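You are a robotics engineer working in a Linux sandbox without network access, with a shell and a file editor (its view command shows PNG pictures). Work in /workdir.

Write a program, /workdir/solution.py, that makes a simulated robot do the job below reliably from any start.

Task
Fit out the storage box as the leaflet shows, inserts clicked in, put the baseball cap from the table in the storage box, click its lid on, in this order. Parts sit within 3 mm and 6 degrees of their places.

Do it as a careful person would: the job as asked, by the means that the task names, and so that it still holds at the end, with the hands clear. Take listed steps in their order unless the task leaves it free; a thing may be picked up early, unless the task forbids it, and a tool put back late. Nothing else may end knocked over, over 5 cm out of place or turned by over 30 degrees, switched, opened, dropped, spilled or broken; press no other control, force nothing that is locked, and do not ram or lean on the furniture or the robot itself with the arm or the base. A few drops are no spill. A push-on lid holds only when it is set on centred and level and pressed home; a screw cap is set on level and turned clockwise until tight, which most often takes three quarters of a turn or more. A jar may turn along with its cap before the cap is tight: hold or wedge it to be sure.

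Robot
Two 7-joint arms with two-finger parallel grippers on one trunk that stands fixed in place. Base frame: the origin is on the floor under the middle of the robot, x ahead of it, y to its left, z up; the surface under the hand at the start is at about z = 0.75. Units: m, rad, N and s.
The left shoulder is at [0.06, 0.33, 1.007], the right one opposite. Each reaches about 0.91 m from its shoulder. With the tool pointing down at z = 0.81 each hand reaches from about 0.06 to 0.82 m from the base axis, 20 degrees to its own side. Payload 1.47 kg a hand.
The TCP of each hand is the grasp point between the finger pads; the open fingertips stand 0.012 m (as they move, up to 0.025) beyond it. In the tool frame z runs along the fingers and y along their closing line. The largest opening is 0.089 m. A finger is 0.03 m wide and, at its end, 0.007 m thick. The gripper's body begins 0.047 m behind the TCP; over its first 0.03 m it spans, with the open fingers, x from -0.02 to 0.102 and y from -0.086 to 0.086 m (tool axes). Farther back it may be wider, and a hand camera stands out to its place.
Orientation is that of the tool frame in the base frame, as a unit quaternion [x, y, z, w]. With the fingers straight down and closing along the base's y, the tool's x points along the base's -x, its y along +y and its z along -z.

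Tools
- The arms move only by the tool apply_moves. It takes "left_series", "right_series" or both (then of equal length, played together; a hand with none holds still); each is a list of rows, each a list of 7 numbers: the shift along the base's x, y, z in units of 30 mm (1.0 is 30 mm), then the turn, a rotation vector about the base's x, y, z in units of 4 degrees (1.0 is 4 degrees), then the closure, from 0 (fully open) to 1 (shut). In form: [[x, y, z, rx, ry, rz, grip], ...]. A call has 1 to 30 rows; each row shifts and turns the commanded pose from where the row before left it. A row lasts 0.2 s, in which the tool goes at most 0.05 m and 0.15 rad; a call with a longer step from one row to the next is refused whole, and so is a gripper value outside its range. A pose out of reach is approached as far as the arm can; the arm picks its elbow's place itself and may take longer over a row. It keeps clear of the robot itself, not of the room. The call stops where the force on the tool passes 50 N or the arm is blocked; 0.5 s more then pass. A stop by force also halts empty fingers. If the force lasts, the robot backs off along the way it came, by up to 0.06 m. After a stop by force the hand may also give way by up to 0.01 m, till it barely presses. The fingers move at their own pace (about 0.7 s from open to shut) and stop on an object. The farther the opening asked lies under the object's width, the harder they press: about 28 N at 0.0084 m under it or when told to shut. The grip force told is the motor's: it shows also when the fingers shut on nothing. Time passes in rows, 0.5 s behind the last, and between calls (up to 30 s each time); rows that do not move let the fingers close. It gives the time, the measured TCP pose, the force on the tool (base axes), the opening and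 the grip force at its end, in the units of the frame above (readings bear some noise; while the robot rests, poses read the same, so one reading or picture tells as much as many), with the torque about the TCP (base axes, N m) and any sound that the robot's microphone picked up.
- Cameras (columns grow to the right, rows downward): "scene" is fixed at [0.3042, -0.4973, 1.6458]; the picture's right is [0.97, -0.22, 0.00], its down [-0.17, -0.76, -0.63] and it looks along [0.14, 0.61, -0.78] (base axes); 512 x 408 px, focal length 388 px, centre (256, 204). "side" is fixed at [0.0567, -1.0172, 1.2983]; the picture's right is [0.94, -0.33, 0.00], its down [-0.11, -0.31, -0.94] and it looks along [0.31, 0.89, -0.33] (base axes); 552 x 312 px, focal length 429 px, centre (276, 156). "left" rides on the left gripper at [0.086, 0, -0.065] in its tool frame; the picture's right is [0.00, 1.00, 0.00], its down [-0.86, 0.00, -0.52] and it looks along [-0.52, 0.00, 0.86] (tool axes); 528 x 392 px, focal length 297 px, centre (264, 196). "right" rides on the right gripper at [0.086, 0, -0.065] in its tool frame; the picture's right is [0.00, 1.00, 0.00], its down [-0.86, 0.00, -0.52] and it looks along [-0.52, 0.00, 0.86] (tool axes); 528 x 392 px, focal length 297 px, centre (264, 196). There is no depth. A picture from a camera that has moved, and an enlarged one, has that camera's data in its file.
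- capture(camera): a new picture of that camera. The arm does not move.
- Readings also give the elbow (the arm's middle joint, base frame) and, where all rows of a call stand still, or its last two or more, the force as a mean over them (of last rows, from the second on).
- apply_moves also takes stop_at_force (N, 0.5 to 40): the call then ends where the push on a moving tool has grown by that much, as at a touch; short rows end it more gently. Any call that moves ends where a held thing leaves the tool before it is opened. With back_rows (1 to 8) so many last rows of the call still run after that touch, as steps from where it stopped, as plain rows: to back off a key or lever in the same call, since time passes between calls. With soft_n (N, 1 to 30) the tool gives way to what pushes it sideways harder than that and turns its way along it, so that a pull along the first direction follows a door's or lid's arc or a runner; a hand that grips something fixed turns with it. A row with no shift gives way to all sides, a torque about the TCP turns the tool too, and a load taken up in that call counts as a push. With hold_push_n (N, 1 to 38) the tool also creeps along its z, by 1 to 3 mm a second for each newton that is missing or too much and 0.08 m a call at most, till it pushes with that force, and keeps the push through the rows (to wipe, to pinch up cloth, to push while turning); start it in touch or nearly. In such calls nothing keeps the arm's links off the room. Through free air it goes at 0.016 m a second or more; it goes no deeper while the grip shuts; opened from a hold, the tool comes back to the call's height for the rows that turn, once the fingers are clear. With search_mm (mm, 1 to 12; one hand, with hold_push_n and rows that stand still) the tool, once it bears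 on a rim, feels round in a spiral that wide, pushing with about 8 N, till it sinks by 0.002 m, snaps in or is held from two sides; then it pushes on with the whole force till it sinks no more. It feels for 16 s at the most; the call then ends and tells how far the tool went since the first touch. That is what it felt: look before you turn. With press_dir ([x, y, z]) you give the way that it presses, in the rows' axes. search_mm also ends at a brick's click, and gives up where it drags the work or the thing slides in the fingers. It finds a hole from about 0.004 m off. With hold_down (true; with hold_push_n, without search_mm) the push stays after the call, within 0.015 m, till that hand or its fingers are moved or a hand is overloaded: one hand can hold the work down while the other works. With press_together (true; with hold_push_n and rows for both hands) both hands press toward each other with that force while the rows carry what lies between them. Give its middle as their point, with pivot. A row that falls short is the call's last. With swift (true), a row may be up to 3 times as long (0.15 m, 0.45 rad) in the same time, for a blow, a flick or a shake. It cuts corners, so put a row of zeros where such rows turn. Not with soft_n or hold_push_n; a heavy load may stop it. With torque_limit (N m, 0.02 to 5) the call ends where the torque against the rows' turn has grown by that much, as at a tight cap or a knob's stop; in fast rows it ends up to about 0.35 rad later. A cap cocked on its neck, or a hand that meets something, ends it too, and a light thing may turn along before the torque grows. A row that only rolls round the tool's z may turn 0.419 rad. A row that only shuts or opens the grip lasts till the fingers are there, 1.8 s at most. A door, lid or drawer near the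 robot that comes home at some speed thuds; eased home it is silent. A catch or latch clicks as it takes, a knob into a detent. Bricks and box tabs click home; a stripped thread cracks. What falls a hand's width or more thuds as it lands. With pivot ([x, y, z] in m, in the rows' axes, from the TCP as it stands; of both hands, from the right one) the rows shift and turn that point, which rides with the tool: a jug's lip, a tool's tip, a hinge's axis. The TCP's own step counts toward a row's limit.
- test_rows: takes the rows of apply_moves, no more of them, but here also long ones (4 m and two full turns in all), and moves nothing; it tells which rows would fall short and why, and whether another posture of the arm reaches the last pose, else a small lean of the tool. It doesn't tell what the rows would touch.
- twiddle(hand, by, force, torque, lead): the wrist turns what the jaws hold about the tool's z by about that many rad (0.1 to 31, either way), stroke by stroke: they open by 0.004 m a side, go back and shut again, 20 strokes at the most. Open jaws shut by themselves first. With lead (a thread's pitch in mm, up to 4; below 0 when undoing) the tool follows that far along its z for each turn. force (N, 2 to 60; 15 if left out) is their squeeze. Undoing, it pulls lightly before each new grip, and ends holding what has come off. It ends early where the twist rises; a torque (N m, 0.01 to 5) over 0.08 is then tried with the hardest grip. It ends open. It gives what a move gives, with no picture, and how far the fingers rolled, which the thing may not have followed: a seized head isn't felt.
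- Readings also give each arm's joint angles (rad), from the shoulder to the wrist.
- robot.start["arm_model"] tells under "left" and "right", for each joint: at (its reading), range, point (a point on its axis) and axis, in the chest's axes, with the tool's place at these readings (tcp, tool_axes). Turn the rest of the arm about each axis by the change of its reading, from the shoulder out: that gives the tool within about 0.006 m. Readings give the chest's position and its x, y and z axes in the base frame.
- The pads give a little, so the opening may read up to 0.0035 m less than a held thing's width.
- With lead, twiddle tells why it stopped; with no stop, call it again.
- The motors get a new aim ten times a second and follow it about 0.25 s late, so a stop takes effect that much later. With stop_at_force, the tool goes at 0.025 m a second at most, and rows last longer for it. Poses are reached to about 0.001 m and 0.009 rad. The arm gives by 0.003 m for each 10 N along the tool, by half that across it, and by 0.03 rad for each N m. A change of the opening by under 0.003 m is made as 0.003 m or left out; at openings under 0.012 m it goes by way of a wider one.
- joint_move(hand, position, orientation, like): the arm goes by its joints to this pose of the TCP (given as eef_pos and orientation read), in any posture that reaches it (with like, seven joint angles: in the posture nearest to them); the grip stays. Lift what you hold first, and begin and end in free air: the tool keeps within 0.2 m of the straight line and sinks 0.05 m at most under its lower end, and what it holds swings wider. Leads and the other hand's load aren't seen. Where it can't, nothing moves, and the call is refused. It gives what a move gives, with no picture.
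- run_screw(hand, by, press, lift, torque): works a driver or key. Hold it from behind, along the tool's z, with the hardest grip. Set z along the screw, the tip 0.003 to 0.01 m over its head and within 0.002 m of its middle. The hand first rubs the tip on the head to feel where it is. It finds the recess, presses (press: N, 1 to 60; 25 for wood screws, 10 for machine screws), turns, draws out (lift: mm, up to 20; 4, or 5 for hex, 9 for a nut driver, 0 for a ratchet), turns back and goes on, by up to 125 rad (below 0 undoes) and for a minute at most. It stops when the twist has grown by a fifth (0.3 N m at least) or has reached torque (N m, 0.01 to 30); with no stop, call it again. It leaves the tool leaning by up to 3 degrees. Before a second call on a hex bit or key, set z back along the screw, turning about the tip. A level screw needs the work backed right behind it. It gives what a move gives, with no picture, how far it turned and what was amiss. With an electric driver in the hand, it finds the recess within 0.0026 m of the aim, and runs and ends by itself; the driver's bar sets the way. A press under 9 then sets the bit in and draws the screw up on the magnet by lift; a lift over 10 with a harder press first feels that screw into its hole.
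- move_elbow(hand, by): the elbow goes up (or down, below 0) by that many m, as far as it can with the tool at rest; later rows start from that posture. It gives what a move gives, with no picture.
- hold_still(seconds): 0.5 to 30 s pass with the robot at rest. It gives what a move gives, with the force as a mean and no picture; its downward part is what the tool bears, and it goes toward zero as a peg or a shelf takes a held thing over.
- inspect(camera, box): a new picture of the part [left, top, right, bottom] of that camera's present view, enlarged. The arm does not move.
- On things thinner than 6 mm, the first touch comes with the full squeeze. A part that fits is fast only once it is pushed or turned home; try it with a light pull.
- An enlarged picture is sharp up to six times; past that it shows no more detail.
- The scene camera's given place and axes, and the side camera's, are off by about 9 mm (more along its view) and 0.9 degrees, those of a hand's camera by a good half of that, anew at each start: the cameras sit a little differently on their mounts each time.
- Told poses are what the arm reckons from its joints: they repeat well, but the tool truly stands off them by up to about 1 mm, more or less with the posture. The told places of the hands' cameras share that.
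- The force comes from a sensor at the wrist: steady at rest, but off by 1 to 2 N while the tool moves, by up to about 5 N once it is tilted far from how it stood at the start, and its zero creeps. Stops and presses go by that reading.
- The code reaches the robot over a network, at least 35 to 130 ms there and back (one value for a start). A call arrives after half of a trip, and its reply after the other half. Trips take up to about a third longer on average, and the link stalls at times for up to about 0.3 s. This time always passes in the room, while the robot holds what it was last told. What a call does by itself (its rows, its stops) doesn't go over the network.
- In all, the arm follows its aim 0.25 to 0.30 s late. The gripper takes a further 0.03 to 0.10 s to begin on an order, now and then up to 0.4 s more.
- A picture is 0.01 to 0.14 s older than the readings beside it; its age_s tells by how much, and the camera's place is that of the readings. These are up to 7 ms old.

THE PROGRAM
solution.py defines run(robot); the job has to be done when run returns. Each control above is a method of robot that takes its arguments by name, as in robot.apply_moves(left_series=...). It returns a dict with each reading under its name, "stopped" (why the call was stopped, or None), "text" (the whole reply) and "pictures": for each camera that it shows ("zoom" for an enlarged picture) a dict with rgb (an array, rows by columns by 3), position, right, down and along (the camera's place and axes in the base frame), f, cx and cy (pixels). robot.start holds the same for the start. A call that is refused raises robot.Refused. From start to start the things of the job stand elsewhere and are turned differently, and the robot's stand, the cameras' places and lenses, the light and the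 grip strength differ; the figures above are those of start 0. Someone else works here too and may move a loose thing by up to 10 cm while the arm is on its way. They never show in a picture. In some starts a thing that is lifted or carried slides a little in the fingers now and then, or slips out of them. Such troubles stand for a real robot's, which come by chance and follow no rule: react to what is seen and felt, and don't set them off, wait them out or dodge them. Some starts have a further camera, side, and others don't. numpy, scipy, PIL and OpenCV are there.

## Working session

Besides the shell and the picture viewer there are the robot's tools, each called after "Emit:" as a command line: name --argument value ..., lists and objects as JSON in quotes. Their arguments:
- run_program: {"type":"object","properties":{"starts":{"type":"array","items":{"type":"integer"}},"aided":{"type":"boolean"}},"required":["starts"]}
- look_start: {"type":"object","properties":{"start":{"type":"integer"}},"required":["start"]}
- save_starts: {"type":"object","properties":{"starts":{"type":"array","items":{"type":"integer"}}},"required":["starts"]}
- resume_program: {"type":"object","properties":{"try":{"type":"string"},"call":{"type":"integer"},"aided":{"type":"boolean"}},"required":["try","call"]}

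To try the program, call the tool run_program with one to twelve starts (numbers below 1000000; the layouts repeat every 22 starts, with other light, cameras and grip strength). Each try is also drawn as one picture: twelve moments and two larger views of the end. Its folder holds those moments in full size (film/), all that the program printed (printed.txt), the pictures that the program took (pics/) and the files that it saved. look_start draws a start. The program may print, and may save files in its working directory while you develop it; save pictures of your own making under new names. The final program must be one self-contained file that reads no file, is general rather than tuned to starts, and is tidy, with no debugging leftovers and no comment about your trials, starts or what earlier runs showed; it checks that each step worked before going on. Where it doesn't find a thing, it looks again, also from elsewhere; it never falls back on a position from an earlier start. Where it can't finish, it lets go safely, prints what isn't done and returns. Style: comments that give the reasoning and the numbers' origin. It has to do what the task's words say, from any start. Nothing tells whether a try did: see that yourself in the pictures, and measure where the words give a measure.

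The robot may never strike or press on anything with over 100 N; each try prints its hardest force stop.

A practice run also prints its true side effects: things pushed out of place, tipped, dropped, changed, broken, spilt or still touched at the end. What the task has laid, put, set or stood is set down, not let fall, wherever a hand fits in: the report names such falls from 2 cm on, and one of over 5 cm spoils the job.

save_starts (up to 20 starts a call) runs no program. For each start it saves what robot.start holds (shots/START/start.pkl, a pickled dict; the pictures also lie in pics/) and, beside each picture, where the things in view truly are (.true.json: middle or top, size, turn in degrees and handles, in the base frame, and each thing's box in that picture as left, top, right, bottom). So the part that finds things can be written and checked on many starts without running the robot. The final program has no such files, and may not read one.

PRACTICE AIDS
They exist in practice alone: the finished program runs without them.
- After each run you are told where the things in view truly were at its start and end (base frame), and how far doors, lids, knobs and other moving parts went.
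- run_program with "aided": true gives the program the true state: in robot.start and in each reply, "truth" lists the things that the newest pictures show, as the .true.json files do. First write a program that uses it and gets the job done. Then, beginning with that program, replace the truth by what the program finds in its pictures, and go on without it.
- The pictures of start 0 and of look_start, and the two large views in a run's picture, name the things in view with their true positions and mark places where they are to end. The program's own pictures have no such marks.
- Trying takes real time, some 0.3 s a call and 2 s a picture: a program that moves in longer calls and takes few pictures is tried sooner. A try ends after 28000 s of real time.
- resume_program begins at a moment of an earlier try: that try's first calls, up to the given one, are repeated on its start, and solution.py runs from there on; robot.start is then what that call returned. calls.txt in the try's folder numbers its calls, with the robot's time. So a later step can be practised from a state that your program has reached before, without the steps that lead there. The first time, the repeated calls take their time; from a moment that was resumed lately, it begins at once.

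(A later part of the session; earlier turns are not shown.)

```bash
cd /workdir && cat src/b_find.py
```

```text
# ---------------------------------------------------------------- the things (sizes as measured in pictures)

BOARD = 0.008                 # thickness of the wooden board that the parts are laid out on
BOARD_OUTLINE = rounded_rectangle(0.240, 0.100, 0.001, BOARD)

# The crown support, from the middle of its underside; its y points to the end with the ribs.
PLATE = 0.002
SUPPORT_SIZE = (0.0879, 0.154, 0.0365)              # half width, half length, corner radius
SOCKETS = [(0, -0.036), (0, 0.050)]
SOCKET_TOP = 0.0114
RING_PEGS = [(0, 0.008), (0, 0.092)]
REST_SEAT = (0, -0.098)                             # midway between its two pegs
RIB_X = 0.045
RIBS = [np.array([[x, 0.051 - 0.059 * np.cos(a), PLATE + 0.040 * np.sin(a)] for a in np.linspace(0, np.pi, 15)])
        for x in (-RIB_X, RIB_X)]                   # the crests of its two arches, which are 4 mm thick
SUPPORT_OUTLINE = rounded_rectangle(*SUPPORT_SIZE, PLATE)
SOCKET_MOUTHS = [np.concatenate(v) for v in zip(*(circle(0.01046, SOCKET_TOP, c, 24) for c in SOCKETS))]

# The box and the lid are clear. What shows of them are thin lines, where the plastic bends.
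BOX_FLOOR, BOX_RIM = 0.003, 0.100
BOX_OUTLINE = rounded_rectangle(0.113, 0.180, 0.050, BOX_RIM)[0]
BOX_LINES = [(rounded_rectangle(0.0766, 0.1427, 0.0217, 0.0012), "bright"),
             (rounded_rectangle(0.1072, 0.1744, 0.0456, 0.0965), "bright")]
LID_SIZE, LID_TOP = (0.1165, 0.1835, 0.055), 0.015
LID_LINES = [(rounded_rectangle(0.0804, 0.1481, 0.0206, 0.0121), "bright"),
             (rounded_rectangle(0.1150, 0.1802, 0.0536, 0.0054), "dark")]

# Colours, as ranges of the log ratios red/green and blue/green less the table's.
BLUE = ((-0.9, -0.14), (0.07, 0.7))
CEDAR = ((0.36, 0.8), (-0.58, -0.15))
ORANGE = ((0.42, 1.1), (-1.6, -0.62))
WOOD = ((0.0, 0.25), (-0.55, -0.2))
LILAC = ((-0.08, 0.08), (-0.06, 0.1))
PALE = ((-0.12, 0.06), (-0.2, -0.03))
GREEN = ((-0.17, -0.01), (-0.28, -0.06))
PURPLE = ((0.08, 0.45), (0.08, 0.55))
BLACK = ((-0.16, 0.2), (-0.2, 0.25))


def find_board(views):
    """The board's pose, or None. Its place matters because parts lie both on it and right beside it."""
    def contours(view, _):
        return [Contour(*BOARD_OUTLINE, (view.rgb[..., 1] - view.rgb[..., 2]) / (view.grey + 10), "fall", 0.02)]

    guesses = []
    for view in views:
        chart = Map(view, TABLE + BOARD, 0.005)
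        score = chart.of(view.colour_mask(*WOOD)) - chart.of(view.colour_mask(*LILAC))
        guesses += chart.best_places([(score, BOARD_OUTLINE[0])], range(0, 180, 3), 1, filled=True)
    fits = [fit_pose(views, guess.shifted(-BOARD * UP), contours, [0.02, 0.02, 0, 0, 0, 4], (14, 6, 3, 2))
            for guess in guesses]
    pose, _, count = max(fits, key=lambda fit: fit[2], default=(None, 0, 0))
    return pose if count > 50 else None           # 0.3 m of its edge


class Cap:
    """The cap as it lies: its outline, a place on its crown to pinch, how far it will hang from there, and the
    direction from brim to back."""

    def __init__(self, outline, pinch, hang, yaw):
        self.outline, self.pinch, self.hang, self.yaw = outline, pinch, hang, yaw
        self.t = (outline.min(axis=0) + outline.max(axis=0)) / 2


def find_cap(view, allowed):
    """The cap, or None. allowed(points) tells where it may lie: the leaflet and the floor are as pale as it is."""
    def largest(mask, counted):
        labels = cv2.connectedComponents(mask.astype(np.uint8))[1]
        return mask & (labels == np.bincount(labels[counted], minlength=1).argmax())

    chart = Map(view, TABLE + 0.02, 0.002)
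    points = chart.point(*np.indices(chart.free.shape)[::-1])
    green, purple = (chart.of(view.colour_mask(*colour)) * allowed(points) for colour in (GREEN, PURPLE))
    cloth = chart.disc_mean(green + purple, 0.008) > 0.55
    # The flower on the crown's front, 28 mm across, is near the cap's centre of weight.
    flowers = chart.peaks(chart.disc_mean(purple, 0.012) * (chart.disc_mean(green, 0.035, 0.02) > 0.5), 0.25, 0.03, 1)
    if flowers:
        cloth &= np.linalg.norm(points - flowers[0], axis=2) < 0.165
    cloth = largest(cloth, cloth)
    # Spread out it covers 0.033 m^2; the brim rest, which is near in colour, a tenth of that.
    if not 0.007 < cloth.sum() * chart.cell ** 2 < 0.055:
        return None
    middle = points[cloth].mean(axis=0)
    # Upside down, it shows the brim's black underside. The black hem and strap are too narrow to count.
    black = chart.of(view.colour_mask(*BLACK) * (view.grey < 0.4 * np.median(chart.of(view.grey)[cloth])))
    black *= allowed(points) & (np.linalg.norm(points - middle, axis=2) < 0.17)
    whole = largest(cloth | (chart.disc_mean(chart.disc_mean(black, 0.016) > 0.9, 0.022) > 0.01), cloth)
    brim = points[whole & (black > 0.5)]
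    if len(brim) * chart.cell ** 2 > 0.003:
        yaw = bearing(middle - brim.mean(axis=0))
    else:
        whole, longest = cloth, np.linalg.eigh(np.cov(points[cloth][:, :2].T))[1][:, 1]
        # The brim's end is blunt and the back tapers, so the cloth is skewed towards the back.
        yaw = bearing(longest * np.sign((((points[cloth] - middle)[:, :2] @ longest) ** 3).sum()))
    whole = points[whole]
    outline = whole[cv2.convexHull(whole[:, :2].astype(np.float32), returnPoints=False)[:, 0]]
    if flowers:
        return Cap(outline, flowers[0], 0.155, yaw)
    # Without the flower: where there is cloth all round, near the middle. It may hang by most of its length.
    fit = chart.disc_mean(cloth, 0.03) - 4 * np.linalg.norm(points - whole.mean(axis=0), axis=2)
    return Cap(outline, points.reshape(-1, 3)[fit.argmax()], 0.21, yaw)


def support_contours(view, pose, sockets=True):
    points, normals = SUPPORT_OUTLINE
    # Where the plate's edge faces the camera, its lower rim is the outline.
    facing = ((pose.inverse()(view.camera.t) - points) * normals).sum(axis=1) > 0
    blueness = (view.rgb[..., 2] - view.rgb[..., 0]) / (view.rgb.sum(axis=2) + 30)
    contours = [Contour(points - np.outer(facing, PLATE * UP), normals, blueness, "fall", 0.012)]
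    if sockets:
        contours.append(Contour(*SOCKET_MOUTHS, view.grey, "rise", 1.5))
    return contours


def find_support(view):
    """The support's pose, or None. Part of it may be hidden, by the cap or a finger."""
    mask = view.colour_mask(*BLUE)

    def fitted(z, tilts, leeway, reaches):
        chart = Map(view, z, 0.004)
        blue = chart.of(mask)
        if blue.sum() * chart.cell ** 2 < 0.015:                  # under a third of the plate
            return []
        score = np.float32(blue - 0.3 * chart.free * (1 - blue))
        places = chart.best_places([(score, SUPPORT_OUTLINE[0])], range(0, 180, 3), 1, filled=True)
        guesses = [place.nudged(np.radians([0, 0, 0, *tilt, 0])) for place, tilt in product(places, tilts)]
        return [fit_pose([view], guess, partial(support_contours, sockets=False), leeway, reaches) for guess in guesses]

    fits = fitted(TABLE + BOARD, [(0, 0)], [0.02, 0.02, 0.004, 1, 1, 5], (12, 6, 3, 2))
    if fits and fits[0][1] < 0.8:
        # After a fall it may lie on the box's rim, or slant from there. So free a fit has to be clearly better.
        for z, tilts in ((0.055, [(20, 0), (-20, 0), (0, 35), (0, -35)]), (BOX_RIM, [(0, 0)])):
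            fits += [(pose, share - 0.2, count) for pose, share, count
                     in fitted(TABLE + z, tilts, [0.03, 0.03, 0.03, 15, 15, 10], (30, 24, 16, 10, 6, 3, 2))]
    pose, share, count = max(fits, key=lambda fit: fit[1], default=(None, 0, 0))
    if share < 0.4 or count < 40:                 # the cap may cover half of the outline's 150 points
        return None
    # The outline is the same both ways round; the sockets' and ribs' edges tell the ends apart.
    log = np.log(cv2.GaussianBlur(view.grey, (0, 0), 0.8) + 10)
    steep = cv2.blur(np.hypot(cv2.Sobel(log, -1, 1, 0), cv2.Sobel(log, -1, 0, 1)), (3, 3))
    steep *= cv2.erode(view.colour_mask((-0.9, -0.05), (0, 0.7)), np.ones((5, 5), np.uint8))
    crests = np.concatenate(RIBS)
    marks = np.r_[SOCKET_MOUTHS[0], crests, crests * [1, 1, 0]]
    return max(pose, pose * Pose.level(0, 0, 0, 180), key=lambda p: view.sample(steep, view.project(p(marks))).sum())


def line_contours(lines):
    def contours(view, _):
        return [Contour(*line, np.log(view.grey + 10), kind, 0.008) for line, kind in lines]
    return contours


def find_clear(view, lines, z, tilt=0):
    """The pose of the box or the lid by its lines, or None. Its underside is at z, and level unless a
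    tilt (degrees) is allowed for."""
    log = np.log(view.grey + 10)
    fine, coarse = cv2.GaussianBlur(log, (0, 0), 0.9), cv2.GaussianBlur(log, (0, 0), 2.5)
    # The lines have some 3 % of contrast. Brighter ones count no more, and the edges of solid things not at all.
    step = np.hypot(cv2.Sobel(coarse, -1, 1, 0), cv2.Sobel(coarse, -1, 0, 1)) / 8 > 0.02
    solid = cv2.dilate(step.astype(np.uint8), np.ones((5, 5)))
    ridges = np.clip(fine - coarse, -0.012, 0.012) * view.free * (1 - solid)
    charts, layers = [Map(view, z + points[0, 2], 0.002) for (points, _), _ in lines], []
    for chart, ((points, _), kind) in zip(charts, lines):
        # A line counts by how much it stands out, so that folds and clutter, which are lines all over, don't.
        line = np.maximum(ridges if kind == "bright" else -ridges, 0)
        layers.append((chart.of(line - cv2.GaussianBlur(line, (0, 0), 6)), points))
    # To save time, the turns that point away from the robot are tried before the others.
    for yaws in (range(75, 106), range(106, 255)):
        fits = [fit_pose([view], Pose.level(*guess.t[:2], z, guess.yaw), line_contours(lines),
                         [0.004, 0.004, 0.002, tilt, tilt, 1.5], (5, 3, 2, 2) if tilt else (3, 2, 2))
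                for guess in charts[0].best_places(layers, yaws, 8)]
        # Grain alone makes a third of the points agree, the other clear thing or one of two lines up to 0.58.
        fits = [fit for fit in fits if fit[1] > 0.62 and fit[2] > 140]
        if fits:
            pose = max(fits, key=lambda fit: fit[1])[0]
            # Both are the same either way round: their y is taken as the end that points away from the robot.
            pose = pose * Pose.level(0, 0, 0, 180 * (pose.R[0, 1] < 0))
            return pose if tilt else Pose.level(*pose.t[:2], z, pose.yaw)
    return None


def off_centre(view, support):
    """How far the box's middle lies from the support's, along the support's x and y. The rims are too faint to be
    matched point by point to a millimetre, so their brightness is averaged along the straight stretches."""
    shifts, widths = np.arange(-0.006, 0.0061, 0.00025), np.arange(0.087, 0.127, 0.00025)

    def agreement(outward, farther, straight):
        along = np.outer(np.linspace(-straight, straight, 121), np.cross(UP, outward))
        pixels = view.project(support(np.outer(widths + farther, outward)[:, None] + along + (0.0965 - BOX_FLOOR) * UP))
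        grey = view.sample(np.log(view.grey + 10), pixels)
        seen = (view.sample(view.free, pixels) > 0.99).all(axis=0)
        profile = (np.clip(grey - gaussian_filter1d(grey, 14, axis=0), -0.04, 0.04) * seen).mean(axis=1)
        slope, bright = gaussian_filter1d(profile, 5, order=1), gaussian_filter1d(profile, 3)
        # Going outward: the wall begins, lit or shaded; the flange is bright; the flange ends.
        return sum(np.interp(width + sum(outward) * shifts, widths, response)
                   for width, response in ((0.1030, np.abs(slope)), (0.1108, 0.12 * bright), (0.1128, -slope)))

    # The far end's rim is seen against the leaflet, and is left out.
    scores = agreement([1, 0, 0], 0, 0.12) + agreement([-1, 0, 0], 0, 0.12), agreement([0, -1, 0], 0.066, 0.06)
    return shifts[np.argmax(scores, axis=1)]


def lathe(profile, count=36):
    """The corners of a round solid from its (radius, height) pairs."""
    return np.concatenate([circle(r, z, count=count)[0] for r, z in profile])


def holes(view, pose, radius, z, centres, least):
    """The contours of dark holes through a part with faces at z and -z; none if both are seen too much edge on."""
    face = unit(pose.inverse()(view.camera.t))[2]
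    rims = [circle(radius, np.copysign(z, face), centre, round(radius / 0.00028)) for centre in centres]
    return [Contour(*rim, view.grey, "rise", least) for rim in rims if abs(face) > 0.4]


OVER = Pose(turn([1, 0, 0], 180))


class Part:
    """An insert: its kind, its pose and how well that fitted. Each kind's frame has z along its holes or
    its axis, and its origin `middle` above the underside. Capsules and rings look the same both ways up;
    `sure` tells that z is known to point to the end that has to be on top."""

    def __init__(self, kind, pose, share=0.0, sure=False):
        self.kind, self.pose, self.share, self.sure = kind, pose, share, sure

    @classmethod
    def fitted(cls, kind, view, guesses, leeway, reaches, contours=None):
        fits = [fit_pose([view], guess, contours or kind.contours, leeway, reaches) for guess in guesses]
        pose, share, _ = max(fits, key=lambda fit: fit[1])
        return cls(kind, pose, share)

    @property
    def t(self):
        return self.pose.t

    @property
    def corners(self):
        return self.pose(self.kind.corners)

    @property
    def lying(self):
        """Whether it is on its side. The flatter a part, the nearer to that it has to be to stay there."""
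        if self.kind is Rest:
            return abs(self.pose.R[2, 1]) > 0.8
        return abs(self.pose.R[2, 2]) < {Capsule: 0.7, Ring: 0.5, Support: 0}[self.kind]

    @property
    def upside_down(self):
        return (self.sure or self.kind is Rest) and not self.lying and self.pose.tilt > 90

    @property
    def height(self):
        return self.kind.width if self.lying else 2 * self.kind.middle

    @property
    def yaw(self):
        """The bearing of its length, or of a lying cylinder's axis."""
        if self.kind in (Rest, Support):
            return self.pose.yaw
        return bearing(self.pose.R[:, 2]) if self.lying else 0.0

    def follow(self, earlier):
        """Take over which end is which from an earlier sight of the same part."""
        agreement = self.pose.R[:, 2] @ earlier.pose.R[:, 2]
        self.sure = earlier.sure and abs(agreement) > 0.5
        if agreement < -0.5:
            self.pose = self.pose * OVER

    def overlap(self, view):
        """How well its outline and the patch of its colour in a view cover each other, from 0 to 1."""
        outline = cv2.convexHull(np.round(view.project(self.corners)).astype(np.int32))
        inside = cv2.fillConvexPoly(np.zeros(view.grey.shape, np.uint8), outline, 1)
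        patch = view.colour_mask(*self.kind.colour) * cv2.dilate(inside, np.ones((17, 17), np.uint8))
        return (patch * inside).sum() / max(1, np.maximum(patch, inside).sum())

    def shows_in(self, view):
        """Whether the view has the part's colour over most of where the part should be."""
        pixels = view.project(self.pose(0.7 * self.kind.corners))
        coloured = view.sample(view.colour_mask(*self.kind.colour), pixels)
        return coloured.sum() > 0.5 * view.sample(view.free, pixels).sum()


# Each kind tells its width between the jaws, its outlines, and how it can slide when held: the pads fix all
# but the two shifts and the turn in their own plane.

class Support:
    name, width, middle, colour = "crown support", 0.004, 0.0, BLUE
    corners = SUPPORT_OUTLINE[0] * [1, 1, 0]
    slide = (0.001, 0.005, 0.004, 5, 0.7, 0.7)
    contours = held_contours = staticmethod(support_contours)


class Ring:
    name, width, middle, colour = "cedar ring", 0.037, 0.008, CEDAR
    corners = lathe([(0.0189, -0.008), (0.0189, 0.008)])
    slide = (0.003, 0.001, 0.003, 0.5, 4, 0)
    rim = circle(0.0189, 0.008, count=40)

    @classmethod
    def contours(cls, view, pose):
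        return [silhouette(view, pose, cls.corners, view.warmth, 1.5)] + holes(view, pose, 0.0055, 0.008, [(0, 0)], 2)

    @classmethod
    def held_contours(cls, view, pose):
        # The top lies in the gripper's shadow, darker than its side and than anything behind it.
        return cls.contours(view, pose) + [Contour(*cls.rim, np.log(view.grey + 10), "rise", 0.02)]

    @staticmethod
    def guesses(view, z):
        chart = Map(view, z + 0.012, 0.0015)
        cedar = chart.of(view.colour_mask(*CEDAR))
        # The band between hole and edge is cedar all round, which no capsule's fringe or brush handle is.
        score = chart.disc_mean(cedar, 0.016, 0.007) - 0.7 * chart.disc_mean(cedar, 0.030, 0.023)
        return [[Pose.level(*p[:2], z + 0.008)] for p in chart.peaks(score, 0.55, 0.028)]


class Capsule:
    name, width, middle, colour = "drying capsule", 0.020, 0.015, ORANGE
    corners = lathe([(0.0084, -0.015), (0.00995, -0.013), (0.00995, 0.013), (0.0084, 0.015)], 24)
    # The fingers hide its sides, so depth and tilt can't be told apart. What counts is where its foot is.
    slide = (0.004, 0.0005, 0, 0, 0, 0)

    @classmethod
    def contours(cls, view, pose):
        return [silhouette(view, pose, cls.corners, view.warmth, 2.5)]

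    @classmethod
    def held_contours(cls, view, pose):
        whole = silhouette(view, pose, cls.corners, view.warmth, 1.5, 96)
        foot = whole.points[:, 2] < -0.012
        # Below nil the channel would also fall from a socket's dark hollow to its blue rim.
        warmth = np.maximum(view.warmth, 0)
        return [Contour(whole.points[foot], whole.normals[foot], warmth, "fall", 1.5, whole.tangents[foot])]

    @staticmethod
    def guesses(view, z):
        chart = Map(view, z + 0.012, 0.001)
        orange = chart.of(view.colour_mask(*ORANGE))
        # Orange over about its own width, and none beyond its length.
        score = chart.disc_mean(orange, 0.013) - 1.5 * chart.disc_mean(orange, 0.032, 0.024)
        found = []
        for peak in chart.peaks(score, 0.3, 0.022):
            middle, longest = chart.blob(orange, peak, 0.021)
            lying = [Pose(axes_from(heading(longest + a), UP), (*middle, z + 0.010)) for a in (0, -40, 40)]
            found.append(lying + [Pose.level(*middle, z + 0.015)])
        return found


class Rest:
    name, width, middle, colour = "brim rest", 0.032, 0.010, PALE
    slide = (0.003, 0.001, 0.003, 3, 4, 0.5)
    corners = np.array([[s * x, y, z] for s in (-1, 1) for y in (-0.016, 0.016)
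                        for x, z in ((0.055, -0.010), (0.055, -0.003), (0.046, 0.003), (0.038, 0.007), (0.029, 0.010))])

    @classmethod
    def contours(cls, view, pose):
        outline = silhouette(view, pose, cls.corners, np.log(view.grey + 10), 0.012, kind="step")
        return [outline] + holes(view, pose, 0.0045, 0.010, [(-0.022, 0), (0.022, 0)], 1.5)

    held_contours = contours

    @staticmethod
    def guesses(view, z):
        chart = Map(view, z + 0.020, 0.001)
        log = chart.of(np.log(view.grey + 10))
        pale = chart.of(view.colour_mask(*PALE))
        # Two dark holes 44 mm apart, each with the pale grey top all round it.
        depth = chart.disc_mean(log, 0.011, 0.007) - chart.disc_mean(log, 0.003)
        dark = chart.peaks(depth * (chart.disc_mean(pale, 0.011, 0.007) > 0.7), 0.25, 0.012, 30)
        pairs = [(a, b) for k, a in enumerate(dark) for b in dark[:k] if abs(np.linalg.norm(a - b) - 0.044) < 0.005]
        even = np.sqrt(np.maximum(chart.disc_mean(log ** 2, 0.011) - chart.disc_mean(log, 0.011) ** 2, 0))
        tops = [Pose.level(*(a + b) / 2, bearing(a - b)) for a, b in pairs if chart.value(even, (a + b) / 2) < 0.08]
        # With one side on the board's edge it is rolled by up to 22 degrees.
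        # Upside down it shows the same holes, and only a close view tells that its ends are then nearer.
        return [[top * Pose(turn([1, 0, 0], roll)) * Pose(None, -0.010 * UP) * over for roll in (0, -18, 18)
                 for over in (Pose(), OVER)[:1 + (view.pixel_size(top.t) < MM)]] for top in tops]


def find_parts(kind, view, z=TABLE + BOARD / 2):
    """All parts of a kind that the view shows lying about flat on a surface at about that height."""
    parts = [Part.fitted(kind, view, guesses, [0.004] * 3 + [6] * 3, (4, 2, 2)) for guesses in kind.guesses(view, z)]
    # Any step counts for the rest's outline, so more of it has to agree: screw holes in the robot's stand reach 0.6.
    return [part for part in parts if part.share > (0.66 if kind is Rest else 0.5)]


def find_fallen(kind, view):
    """Rings or brim rests that lie any way, on edge or propped up: patches of their colour that their outline fits."""
    chart = Map(view, TABLE + 0.02, 0.001)
    patches = chart.disc_mean(chart.of(view.colour_mask(*kind.colour)), 0.005) > 0.6
    _, labels, stats, _ = cv2.connectedComponentsWithStats(patches.astype(np.uint8))
    size, found = np.sort(np.ptp(kind.corners, axis=0)) / chart.cell, []
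    cut = np.unique(labels[chart.disc_mean(chart.free, 0.004) < 0.99])          # by the picture's edge or a finger
    for label, (_, _, columns, rows, area) in enumerate(stats):
        # From any side it shows about its length times one of its other two sizes.
        if label not in cut and 0.5 * size[0] < area / size[2] < 2 * size[1] and max(columns, rows) < 1.4 * size[2]:
            middle, longest = chart.blob(labels == label)
            pixel = view.project(np.r_[middle, chart.z])
            # Its length lies along the patch, level or slanting, on the floor or up on the support's ribs.
            guesses = [Pose(turn(UP, longest) @ turn([0, 1, 0], pitch) @ turn([1, 0, 0], roll),
                            view.at_height(pixel, TABLE + z))
                       for pitch, z in ((0, 0.018), (0, 0.05), (-30, 0.035), (30, 0.035))
                       for roll in (range(0, 360, 45) if kind is Rest else range(-60, 91, 30))]
            parts = [Part.fitted(kind, view, [guess], [0.004, 0.004, 0.01, 12, 12, 12], (6, 3, 2, 2))
                     for guess in guesses]
            part = max(parts, key=lambda part: part.share + part.overlap(view))
            if part.share > 0.65 and part.overlap(view) > 0.75 and part.corners[:, 2].min() > TABLE - 0.012:
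                found.append(part)
    return found


def find_table_edge(view, lid):
    """The y of the table's left edge, which runs along x; None where the view doesn't show it.
    It is the first long step beyond the lid's right side to something darker and less blue: the floor."""
    chart = Map(view, TABLE, 0.002)
    points = chart.point(*np.indices(chart.free.shape)[::-1])[2:-2]
    use = chart.free[:-4] & chart.free[4:] & (np.abs(points[..., 0] - lid.t[0] - 0.05) < 0.18)
    darker, greyer = (np.array([np.median(fall[ok]) if ok.sum() > 40 else 0 for fall, ok in zip(m[:-4] - m[4:], use)])
                      for m in (chart.of(np.log(view.grey + 10)), chart.of(view.blue)))
    ys = points[:, 0, 1]
    # The floor is darker by 7 % at least; a shadow on the table is darker too, but as blue as before.
    steps = np.nonzero((darker > 0.07) & (greyer > 0.02) & (ys > lid.t[1] - LID_SIZE[0]))[0]
    return ys[steps[steps < steps[0] + 4]].mean() if len(steps) else None
```

```bash
cd /workdir && sed -n 1,400p src/e_job.py
```

```text
# ---------------------------------------------------------------- the job

# Points that the cameras are held over, from this height, when a thing is looked for. Together the views
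# take in all of the table that the arms reach.
LOOKOUTS = [np.array([x, y, TABLE]) for x, y in (
    (0.42, -0.36), (0.45, -0.12), (0.35, -0.55), (0.70, -0.25),                    # the right arm's
    (0.50, 0.0), (0.58, 0.30), (0.72, 0.05), (0.32, 0.15), (0.50, 0.62))]          # the left arm's
LOOKOUT_HEIGHT = 0.42
# Out to its own side, an idle hand is clear of the other arm and of all that is worked on.
PARKED = {"left": Pose(hand(30, 20), (0.42, 0.55, 1.02)), "right": Pose(hand(-40, 20), (0.36, -0.58, 1.02))}
INSERTS = [(Rest, REST_SEAT)] + [(Ring, peg) for peg in RING_PEGS] + [(Capsule, socket) for socket in SOCKETS]
PLAY = 0.004                  # of the support in the box, each way
TRIES = 14                    # a step; a capsule that has to be turned over and slips on the way takes several
FIRM = 46                     # N: push fits take up to 45, and the robot stops itself at 50


class Job:
    """What is known of the things on the table, and the steps of the job."""

    def __init__(self, robot):
        readings = dict(robot.start, stopped=None)
        self.robot = robot
        self.left, self.right = Arm(robot, "left", readings), Arm(robot, "right", readings)
        self.arm = self.left                      # the one at work
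        self.board = self.box = self.cap = self.support = None
        self.loose, self.seated = [], []          # parts seen lying about; (kind, seat) of those that are home
        self.fitted = False                       # whether the support is in the box
        self.centred = None                       # where the support was when it had been centred
        self.nearest_lid = None                   # the least x at which the lid's near end is on the table
        self.lid_lifted = False
        self.left_at = None                       # where the hand has left or lost a thing, till that is looked for
        self.let_go = None                        # how to get the hand safely off what it is working on

    # ----- looking

    def use(self, arm):
        """Get the other arm out of this one's way."""
        other = self.right if arm is self.left else self.left
        if apart(other.pose.t, PARKED[other.side].t) > 0.02:
            other.travel(PARKED[other.side], within=0.01)
        self.arm = arm
        return arm

    def arm_near(self, point):
        """Both arms see the middle of the table; there the one at work goes on."""
        return self.left if point[1] > 0.1 else self.right if point[1] < -0.25 else self.arm

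    def look_at(self, point, distance, arm=None):
        """A view of a point on the table, from as nearly straight above as the arm allows."""
        arm = self.use(arm or self.arm_near(point))
        point = np.array([*point[:2], TABLE])
        poses = (looking_at(point, distance, facing, slant)
                 for slant in (0, -15, 15, -30, 30, 45) for facing in (0, arm.azimuth(point)))
        pose = next((pose for pose in poses if arm.reaches(pose, fold=2.8)), PARKED[arm.side])
        # A view is placed by the readings, so it serves even where the arm falls short.
        arm.travel(pose.shifted(max(0, TRAVEL - 0.06 - pose.t[2]) * UP), within=0.15)
        return arm.look()

    def search(self, name, finder, near, distance, arm=None):
        """Find a thing, first where it should be and then from each lookout, and measure it from straight above."""
        lookouts = [(point, LOOKOUT_HEIGHT) for point in sorted(LOOKOUTS, key=lambda p: apart(p, near))]
        for point, height in [(near, distance), (near, LOOKOUT_HEIGHT + 0.03)] + lookouts:
            for _ in range(3):
                found = finder(self.look_at(point, height, arm))
                if found is None:
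                    break
                if height == distance and apart(found.t, point) < 0.03:
                    return found
                point, height = found.t, distance
        raise Trouble(f"the {name} is nowhere to be seen")

    def likeliest(self, point):
        """Where to look first for a thing last seen at this point: under the hand, if it has just been lost."""
        left_at, self.left_at = self.left_at, None
        return point if left_at is None else left_at

    def on_table(self, points):
        """Which points are neither off the table nor on the leaflet, whose drawings look like the parts."""
        x, y = np.moveaxis(points[..., :2], -1, 0)
        behind_box = (x > self.box.t[0] + 0.19) & (y > self.box.t[1] - 0.17)
        return (x > 0.15) & (y < 0.8) & ~behind_box

    def at_seat(self, kind, seat):
        # Round parts go in with the hand along the box; the rest's flat sides make it face across.
        return self.support * Pose.level(*seat, PLATE + kind.middle, 0 if kind is Rest else 90)

    def seated_parts(self):
        return [Part(kind, self.at_seat(kind, seat)) for kind, seat in self.seated]

    def note_parts(self, view, wanted=None):
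        """Enter the loose parts that a view shows, and give them. Those that are gone from it are struck out.
        The wanted kind is looked for in any attitude."""
        seen = [part for kind in (Rest, Ring, Capsule) for part in find_parts(kind, view)]
        for fallen in find_fallen(wanted, view) if wanted in (Rest, Ring) else ():
            same = [part for part in seen if part.kind is wanted and apart(part.t, fallen.t) < 0.02]
            if all(part.share < fallen.share - 0.2 for part in same):
                seen = [part for part in seen if part not in same] + [fallen]
        seen = [part for part in seen if self.on_table(part.t)
                if all(home.kind is not part.kind or apart(part.t, home.t) > 0.012 for home in self.seated_parts())]
        for new, old in product(seen, self.loose):
            if old.sure and new.kind is old.kind and apart(old.t, new.t) < 0.025:
                new.follow(old)
        self.loose = seen + [old for old in self.loose if old.shows_in(view) or not view.shows(old.corners).all()
                             if all(new.kind is not old.kind or apart(old.t, new.t) > 0.02 for new in seen)]
        return seen

    def note_part(self, part):
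        """Enter a part where the hand has left it, and look for it there next."""
        self.left_at = part.t
        if part.kind is Support:
            self.support = part.pose
        else:
            self.loose.append(part)

    def note_support(self, pose):
        self.support = Pose.level(*pose.t, pose.yaw)
        if self.fitted:
            # The box's own lines are too faint to better the 4 mm that the support can be off its middle.
            self.box = Pose.level(*pose.t[:2], TABLE, wrap(pose.yaw + 90, 180) - 90)
            self.support = self.box.at_height(pose.t[2])

    def track_support(self, view, shifts=(0,)):
        """Follow the support's small shifts; tells whether it was seen about where it was."""
        leeway = [0.003, 0.003, 0.001, 0.2, 0.2, 1]
        fits = [fit_pose([view], self.support.shifted([x, y, 0]), support_contours, leeway, (8, 4, 2, 2))
                for x, y in product(shifts, shifts)]
        pose, share, count = max(fits, key=lambda fit: fit[1])
        if share < 0.55 or count < 40:
            return False
        self.note_support(pose)
        return True

    def locate_support(self, near):
        pose = self.search("crown support", find_support, near, 0.36, self.left)
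        self.note_support(pose)
        return Part(Support, pose)

    def locate_box(self):
        if self.fitted:
            self.locate_support(self.support.t)
        else:
            self.box = self.search("box", lambda view: find_clear(view, BOX_LINES, TABLE), self.box.t, 0.38, self.left)

    def locate_cap(self, near):
        self.cap = self.search("cap", lambda view: find_cap(view, self.on_table), near, 0.36, self.left)

    def seek(self, kind):
        """A loose part of this kind, freshly measured."""
        if kind is Support:
            return self.locate_support(self.likeliest(self.support.t))
        known = [part for part in self.loose if part.kind is kind]
        near = self.likeliest(max(known, key=lambda part: (part.sure, part.t[1])).t if known else self.board.t)

        def finder(view):
            seen = [part for part in self.note_parts(view, kind) if part.kind is kind]
            return min(seen, key=lambda part: apart(part.t, near), default=None)

        return self.search(kind.name, finder, near, 0.25)

    def survey(self):
        """Calibrate both hand cameras and find everything but the lid."""
        views = []
        for arm, points in ((self.right, LOOKOUTS[:4]), (self.left, LOOKOUTS[4:])):
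            self.use(arm)
            pictures, places = [], []
            for point in points:
                arm.travel(looking_at(point, LOOKOUT_HEIGHT, 0))
                pictures.append(arm.picture())
                places.append(arm.pose.t)
                if len(pictures) > 1 and calibrate(arm.eye, pictures):
                    break
            else:
                raise Trouble(f"the {arm.side} camera doesn't show its fingers clearly")
            balance(arm.eye, pictures)
            views += [View(picture, arm.eye, tcp) for picture, tcp in zip(pictures, places)]
        self.board = find_board(views)
        if self.board is None:
            self.board = self.search("board", lambda view: find_board([view]), LOOKOUTS[1], LOOKOUT_HEIGHT)
        # The closer looks begin from what these views show, or else from beside the board.
        beside = Pose(None, self.board.t + [0.2, 0.3, 0])
        self.support = next(filter(None, map(find_support, views[::-1])), self.board)
        self.box = find_clear(views[-1], BOX_LINES, TABLE) or beside
        self.locate_box()
        for view in views:
            self.note_parts(view)
        self.locate_cap(next(filter(None, (find_cap(view, self.on_table) for view in views[::-1])), beside).t)

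    def ground(self, cap=True):
        parts, fitted = self.loose + self.seated_parts(), self.support if self.fitted else None
        return chart_ground(self.board, self.box, self.cap if cap else None, parts, fitted)

    # ----- taking, carrying and setting down

    def reach_down(self, arm, target, ground, within=0.003):
        """Come down to a pose: briskly while there is room all round, feeling the way where there isn't."""
        tight = ground.depth(target(hand_points(round(arm.gap, 3))), 0.010) + 0.010
        arm.travel(target.shifted(max(0, tight) * UP), within)
        if tight > 0:
            arm.move(target, 0.005, within, guard=8)

    def pick(self, arm, part, grip, ground):
        """Take a part and lift it clear. Gives its pose in the tool's frame."""
        self.use(arm).open_to(grip.opening)
        self.reach_down(arm, ground.stance(part) * grip.lowered.shifted(0.05 * UP), ground)
        # Someone may have moved it meanwhile. Seen from here, the arm's own small errors cancel out, too.
        view = arm.look()
        seen = Part.fitted(part.kind, view, [part.pose], [0.005] * 3 + [5] * 3, (10, 5, 2, 2))
        if seen.share < 0.6 or apart(seen.t, part.t) > 0.012:
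            # A part that leans on something may fit badly and still be there.
            if seen.share > 0.6 or not part.shows_in(view):
                raise Trouble(f"the {part.kind.name} is no longer where it was")
            seen = part
        stance = ground.stance(seen)
        lowered, tool = stance * grip.lowered, stance * grip.tool
        arm.move(stance * grip.lowered.shifted(0.035 * UP), 0.01, 0.0015)
        arm.move(lowered, 0.004, 0.001, guard=8)
        if grip.short:
            arm.move(tool, 0.004, 0.001, guard=8)
        # As the fingers shut it may turn its thinnest way between them.
        arm.open_to(min(part.kind.width, 2 * part.kind.middle) - SQUEEZE)
        if not arm.gripping:
            raise Trouble(f"the fingers missed the {part.kind.name}")
        slant = 0 if part.lying else part.height * abs(tool.R[:, 1] @ seen.pose.R[:, 2])
        if arm.gap > max(grip.width, part.kind.width) + slant + 0.004:
            arm.missed.append(lowered)
            raise Trouble(f"the fingers hold more than the {part.kind.name}")

        def put_back():
            self.set_down(arm, part.kind, grip.held, lowered, grip.opening, ground)
            self.note_part(part)

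        self.let_go = put_back
        if grip.short:
            arm.shift(lowered.t - tool.t + 0.003 * UP, 0.006)
        arm.shift(0.03 * UP, 0.006)
        # Lying higher than the board, the support has fallen on top of something.
        if part.kind is Support and seen.t[2] < TABLE + 2 * BOARD:
            arm.shift(way_out(arm, seen.corners + 0.027 * UP, self.cap, self.ground(cap=False)))
        return grip.held

    def carry(self, arm, kind, held, target, height, ground):
        """Carry a part to that height above a pose: low over the table if the arm can keep to that line and
        go on down from there, else by the joints."""
        points = np.r_[hand_points(kind.width), held(kind.corners), held(0.5 * kind.corners)]
        path = ground.over(arm.line_to(target.shifted(height * UP), 0.03), points)
        if arm.can_follow(path + [target]):
            arm.follow(path)
        else:
            arm.travel(target.at_height(max(TRAVEL, path[-1].t[2])))
        arm.move(path[-1], 0.012, 0.002)

    def set_down(self, arm, kind, held, tool, opening, ground):
        """Carry a part to where it stands with the tool about at this pose, lower it till it does, and let go."""
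        self.carry(arm, kind, held, tool, 0.03, ground)
        arm.move(tool.shifted(0.012 * UP), 0.005, 0.0015, guard=6)
        arm.touch(0.024)
        self.release(arm, opening)

    def release(self, arm, opening):
        self.let_go = None
        arm.open_to(opening)
        arm.shift(0.045 * UP, 0.006)

    def set_aside(self, part, ground):
        """Put a part down in the open, turned if need be, a step nearer to how the left hand has to take it."""
        arms = [self.left, self.right]
        for grips, arm in product((proper_grips, rough_grips), sorted(arms, key=lambda arm: arm is not self.arm)):
            for grip in islice(free_grips(arm, part, ground, grips), 4):
                spot = free_spot(arm, arms, part, grip, ground, self.board.t[0] - 0.06)
                if spot:
                    self.set_down(arm, part.kind, self.pick(arm, part, grip, ground), spot[0], grip.opening, ground)
                    self.note_part(spot[1])
                    arm.open_to(OPEN_GAP)
                    return True
        drag = part.kind is not Support and free_drag(self.left, part, ground)
        if drag:
            self.use(self.left)
            self.drag(part.kind.name, *drag, 0)
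            self.left.rise()
            self.left.open_to(OPEN_GAP)
            self.note_part(Part(part.kind, part.pose.shifted(drag[2]), sure=part.sure))
        return bool(drag)

    def fetch(self, kind):
        """Get a part of this kind into the left hand, held as it has to go in. Gives its pose in the tool's frame."""
        for _ in range(8):
            part = self.seek(kind)
            self.loose = [other for other in self.loose if other is not part]
            ground = self.ground()
            grip = next((grip for grip in free_grips(self.left, part, ground, proper_grips) if grip.seats), None)
            if grip:
                return self.pick(self.left, part, grip, ground)
            if not self.set_aside(part, ground):
                # What is in the way may have been moved since it was seen.
                self.loose += [part] * (kind is not Support)
                self.locate_box()
                self.locate_cap(self.cap.t)
                raise Trouble(f"neither hand can get at the {kind.name}")
            if kind is Support:                   # it may have drawn the cap along
                self.cap = find_cap(self.look_at(self.cap.t, 0.36, self.left), self.on_table) or self.cap
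        raise Trouble(f"the {kind.name} won't lie so that it can be taken")

    def in_hand(self, view, kind, held):
        """Where a part really sits in the left hand; as it was believed to, if the view doesn't tell."""
        tool = self.left.pose
        guesses = [tool * held.nudged(np.multiply(kind.slide, [k, k, 0, 0, 0, 0])) for k in (0, -1.5, 1.5)]
        part = Part.fitted(kind, view, guesses, kind.slide, (10, 5, 2, 2), kind.held_contours)
        return tool.inverse() * part.pose if part.share > 0.5 else held

    def fingertips_on(self, point, R, gap):
        """Set the fingertips' lowest edge down on a point. Gives how far above it they met something, or None."""
        left = self.left
        left.rise(min(left.pose.t[2] + 0.02, point[2] + 0.045))
        left.open_to(gap)
        tool = tips_on(point, R, gap)
        left.travel(tool.shifted(0.03 * UP))
        left.move(tool.shifted(0.014 * UP), 0.005, 0.0008, guard=6)
        return left.pose.t[2] - tool.t[2] if left.touch(0.022) else None

    def drag(self, name, point, R, by, gap):
        """Drag a thing along with the fingertips on this point of its top."""
        left = self.left
        if self.fingertips_on(point, R, gap) is None:
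            raise Trouble(f"the {name} is not felt where it should be")
        left.shift(-0.002 * UP)
        left.shift(by, 0.005, settle=1)
        left.shift(0.03 * UP)

    # ----- the inserts

    def lies_home(self, support):
        """Level and low about where the box is, it can only be inside, though it may have shoved the box along."""
        local = self.box.inverse() * support.pose
        return apart(local.t, (0, 0)) < 0.04 and local.t[2] < 0.012 and local.tilt < 3 and abs(local.yaw) < 15

    def lay_support(self):
        """Lower the support into the box by a rib. Gives it as it is then seen to lie."""
        left = self.left
        held = self.fetch(Support)
        goal = self.box.shifted(BOX_FLOOR * UP)
        # 15 mm above the rim, a look tells how it sits in the hand.
        self.carry(left, Support, held, goal * held.inverse(), 0.115, self.ground())
        tool = goal * self.in_hand(left.look(), Support, held).inverse()
        left.move(tool.shifted(0.115 * UP), within=0.001)
        left.move(tool.shifted(0.016 * UP), 0.005, 0.001, guard=4)
        if not left.touch(0.030):
            raise Trouble("the support meets no floor")
        # Opened any wider, the gripper's linkage would meet the box's wall.
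        self.release(left, 0.011)
        left.rise()
        left.open_to(OPEN_GAP)
        return self.locate_support(goal.t)

    def place_support(self):
        """Get the support to lie flat in the box. It has no catch; it is centred once the inserts give a hold on it."""
        # After a slip it may lie anywhere, or even where it belongs.
        support = None if self.left_at is None else self.seek(Support)
        if support and not self.lies_home(support):
            # Lying in the box or on it, it hides the box's lines.
            ground = self.ground()
            if ground.in_box(support.t) or support.corners[:, 2].max() > TABLE + 0.07:
                if not self.set_aside(support, ground):
                    raise Trouble("neither hand can get at the crown support")
            self.locate_box()
            support = None
        support = support or self.lay_support()
        if not self.lies_home(support):
            raise Trouble("the support doesn't lie flat on the box's floor")
        self.fitted = True
        self.note_support(support.pose)
        # The cap may have lain on the support and been drawn along.
        self.locate_cap(self.cap.t)

    def insert(self, kind, seat):
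        """Set a part into its seat, let go, and press it home with the fingertips. Rings and capsules click in
        only one way up, which can't be seen; one that stays silent is noted as upside down."""
        left = self.left
        if self.left_at is not None:              # what went wrong may have shifted the box
            self.locate_box()
        held = self.fetch(kind)

        def aim(height):
            return (self.at_seat(kind, seat) * held.inverse()).shifted(height * UP)

        self.carry(left, kind, held, aim(0), 0.11, self.ground())
        view = left.look()
        held = self.in_hand(view, kind, held)
        if not self.track_support(view):
            raise Trouble("the support is no longer where it was")
        left.snapped = False
        # Pegs and sockets take a part from 2 mm off. One that has slid unseen is off the way the hand faces.
        for shift in (0, 0.003, -0.003):
            left.move(aim(0.025), 0.012, 0.0015)
            view = left.look()
            held = self.in_hand(view, kind, held)
            self.track_support(view)
            left.move(aim(0.018).shifted(shift * self.at_seat(kind, seat).R[:, 0]), 0.004, 0.0006)
            if left.touch(0.026) and left.pose.t[2] < aim(0.006).t[2]:
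```

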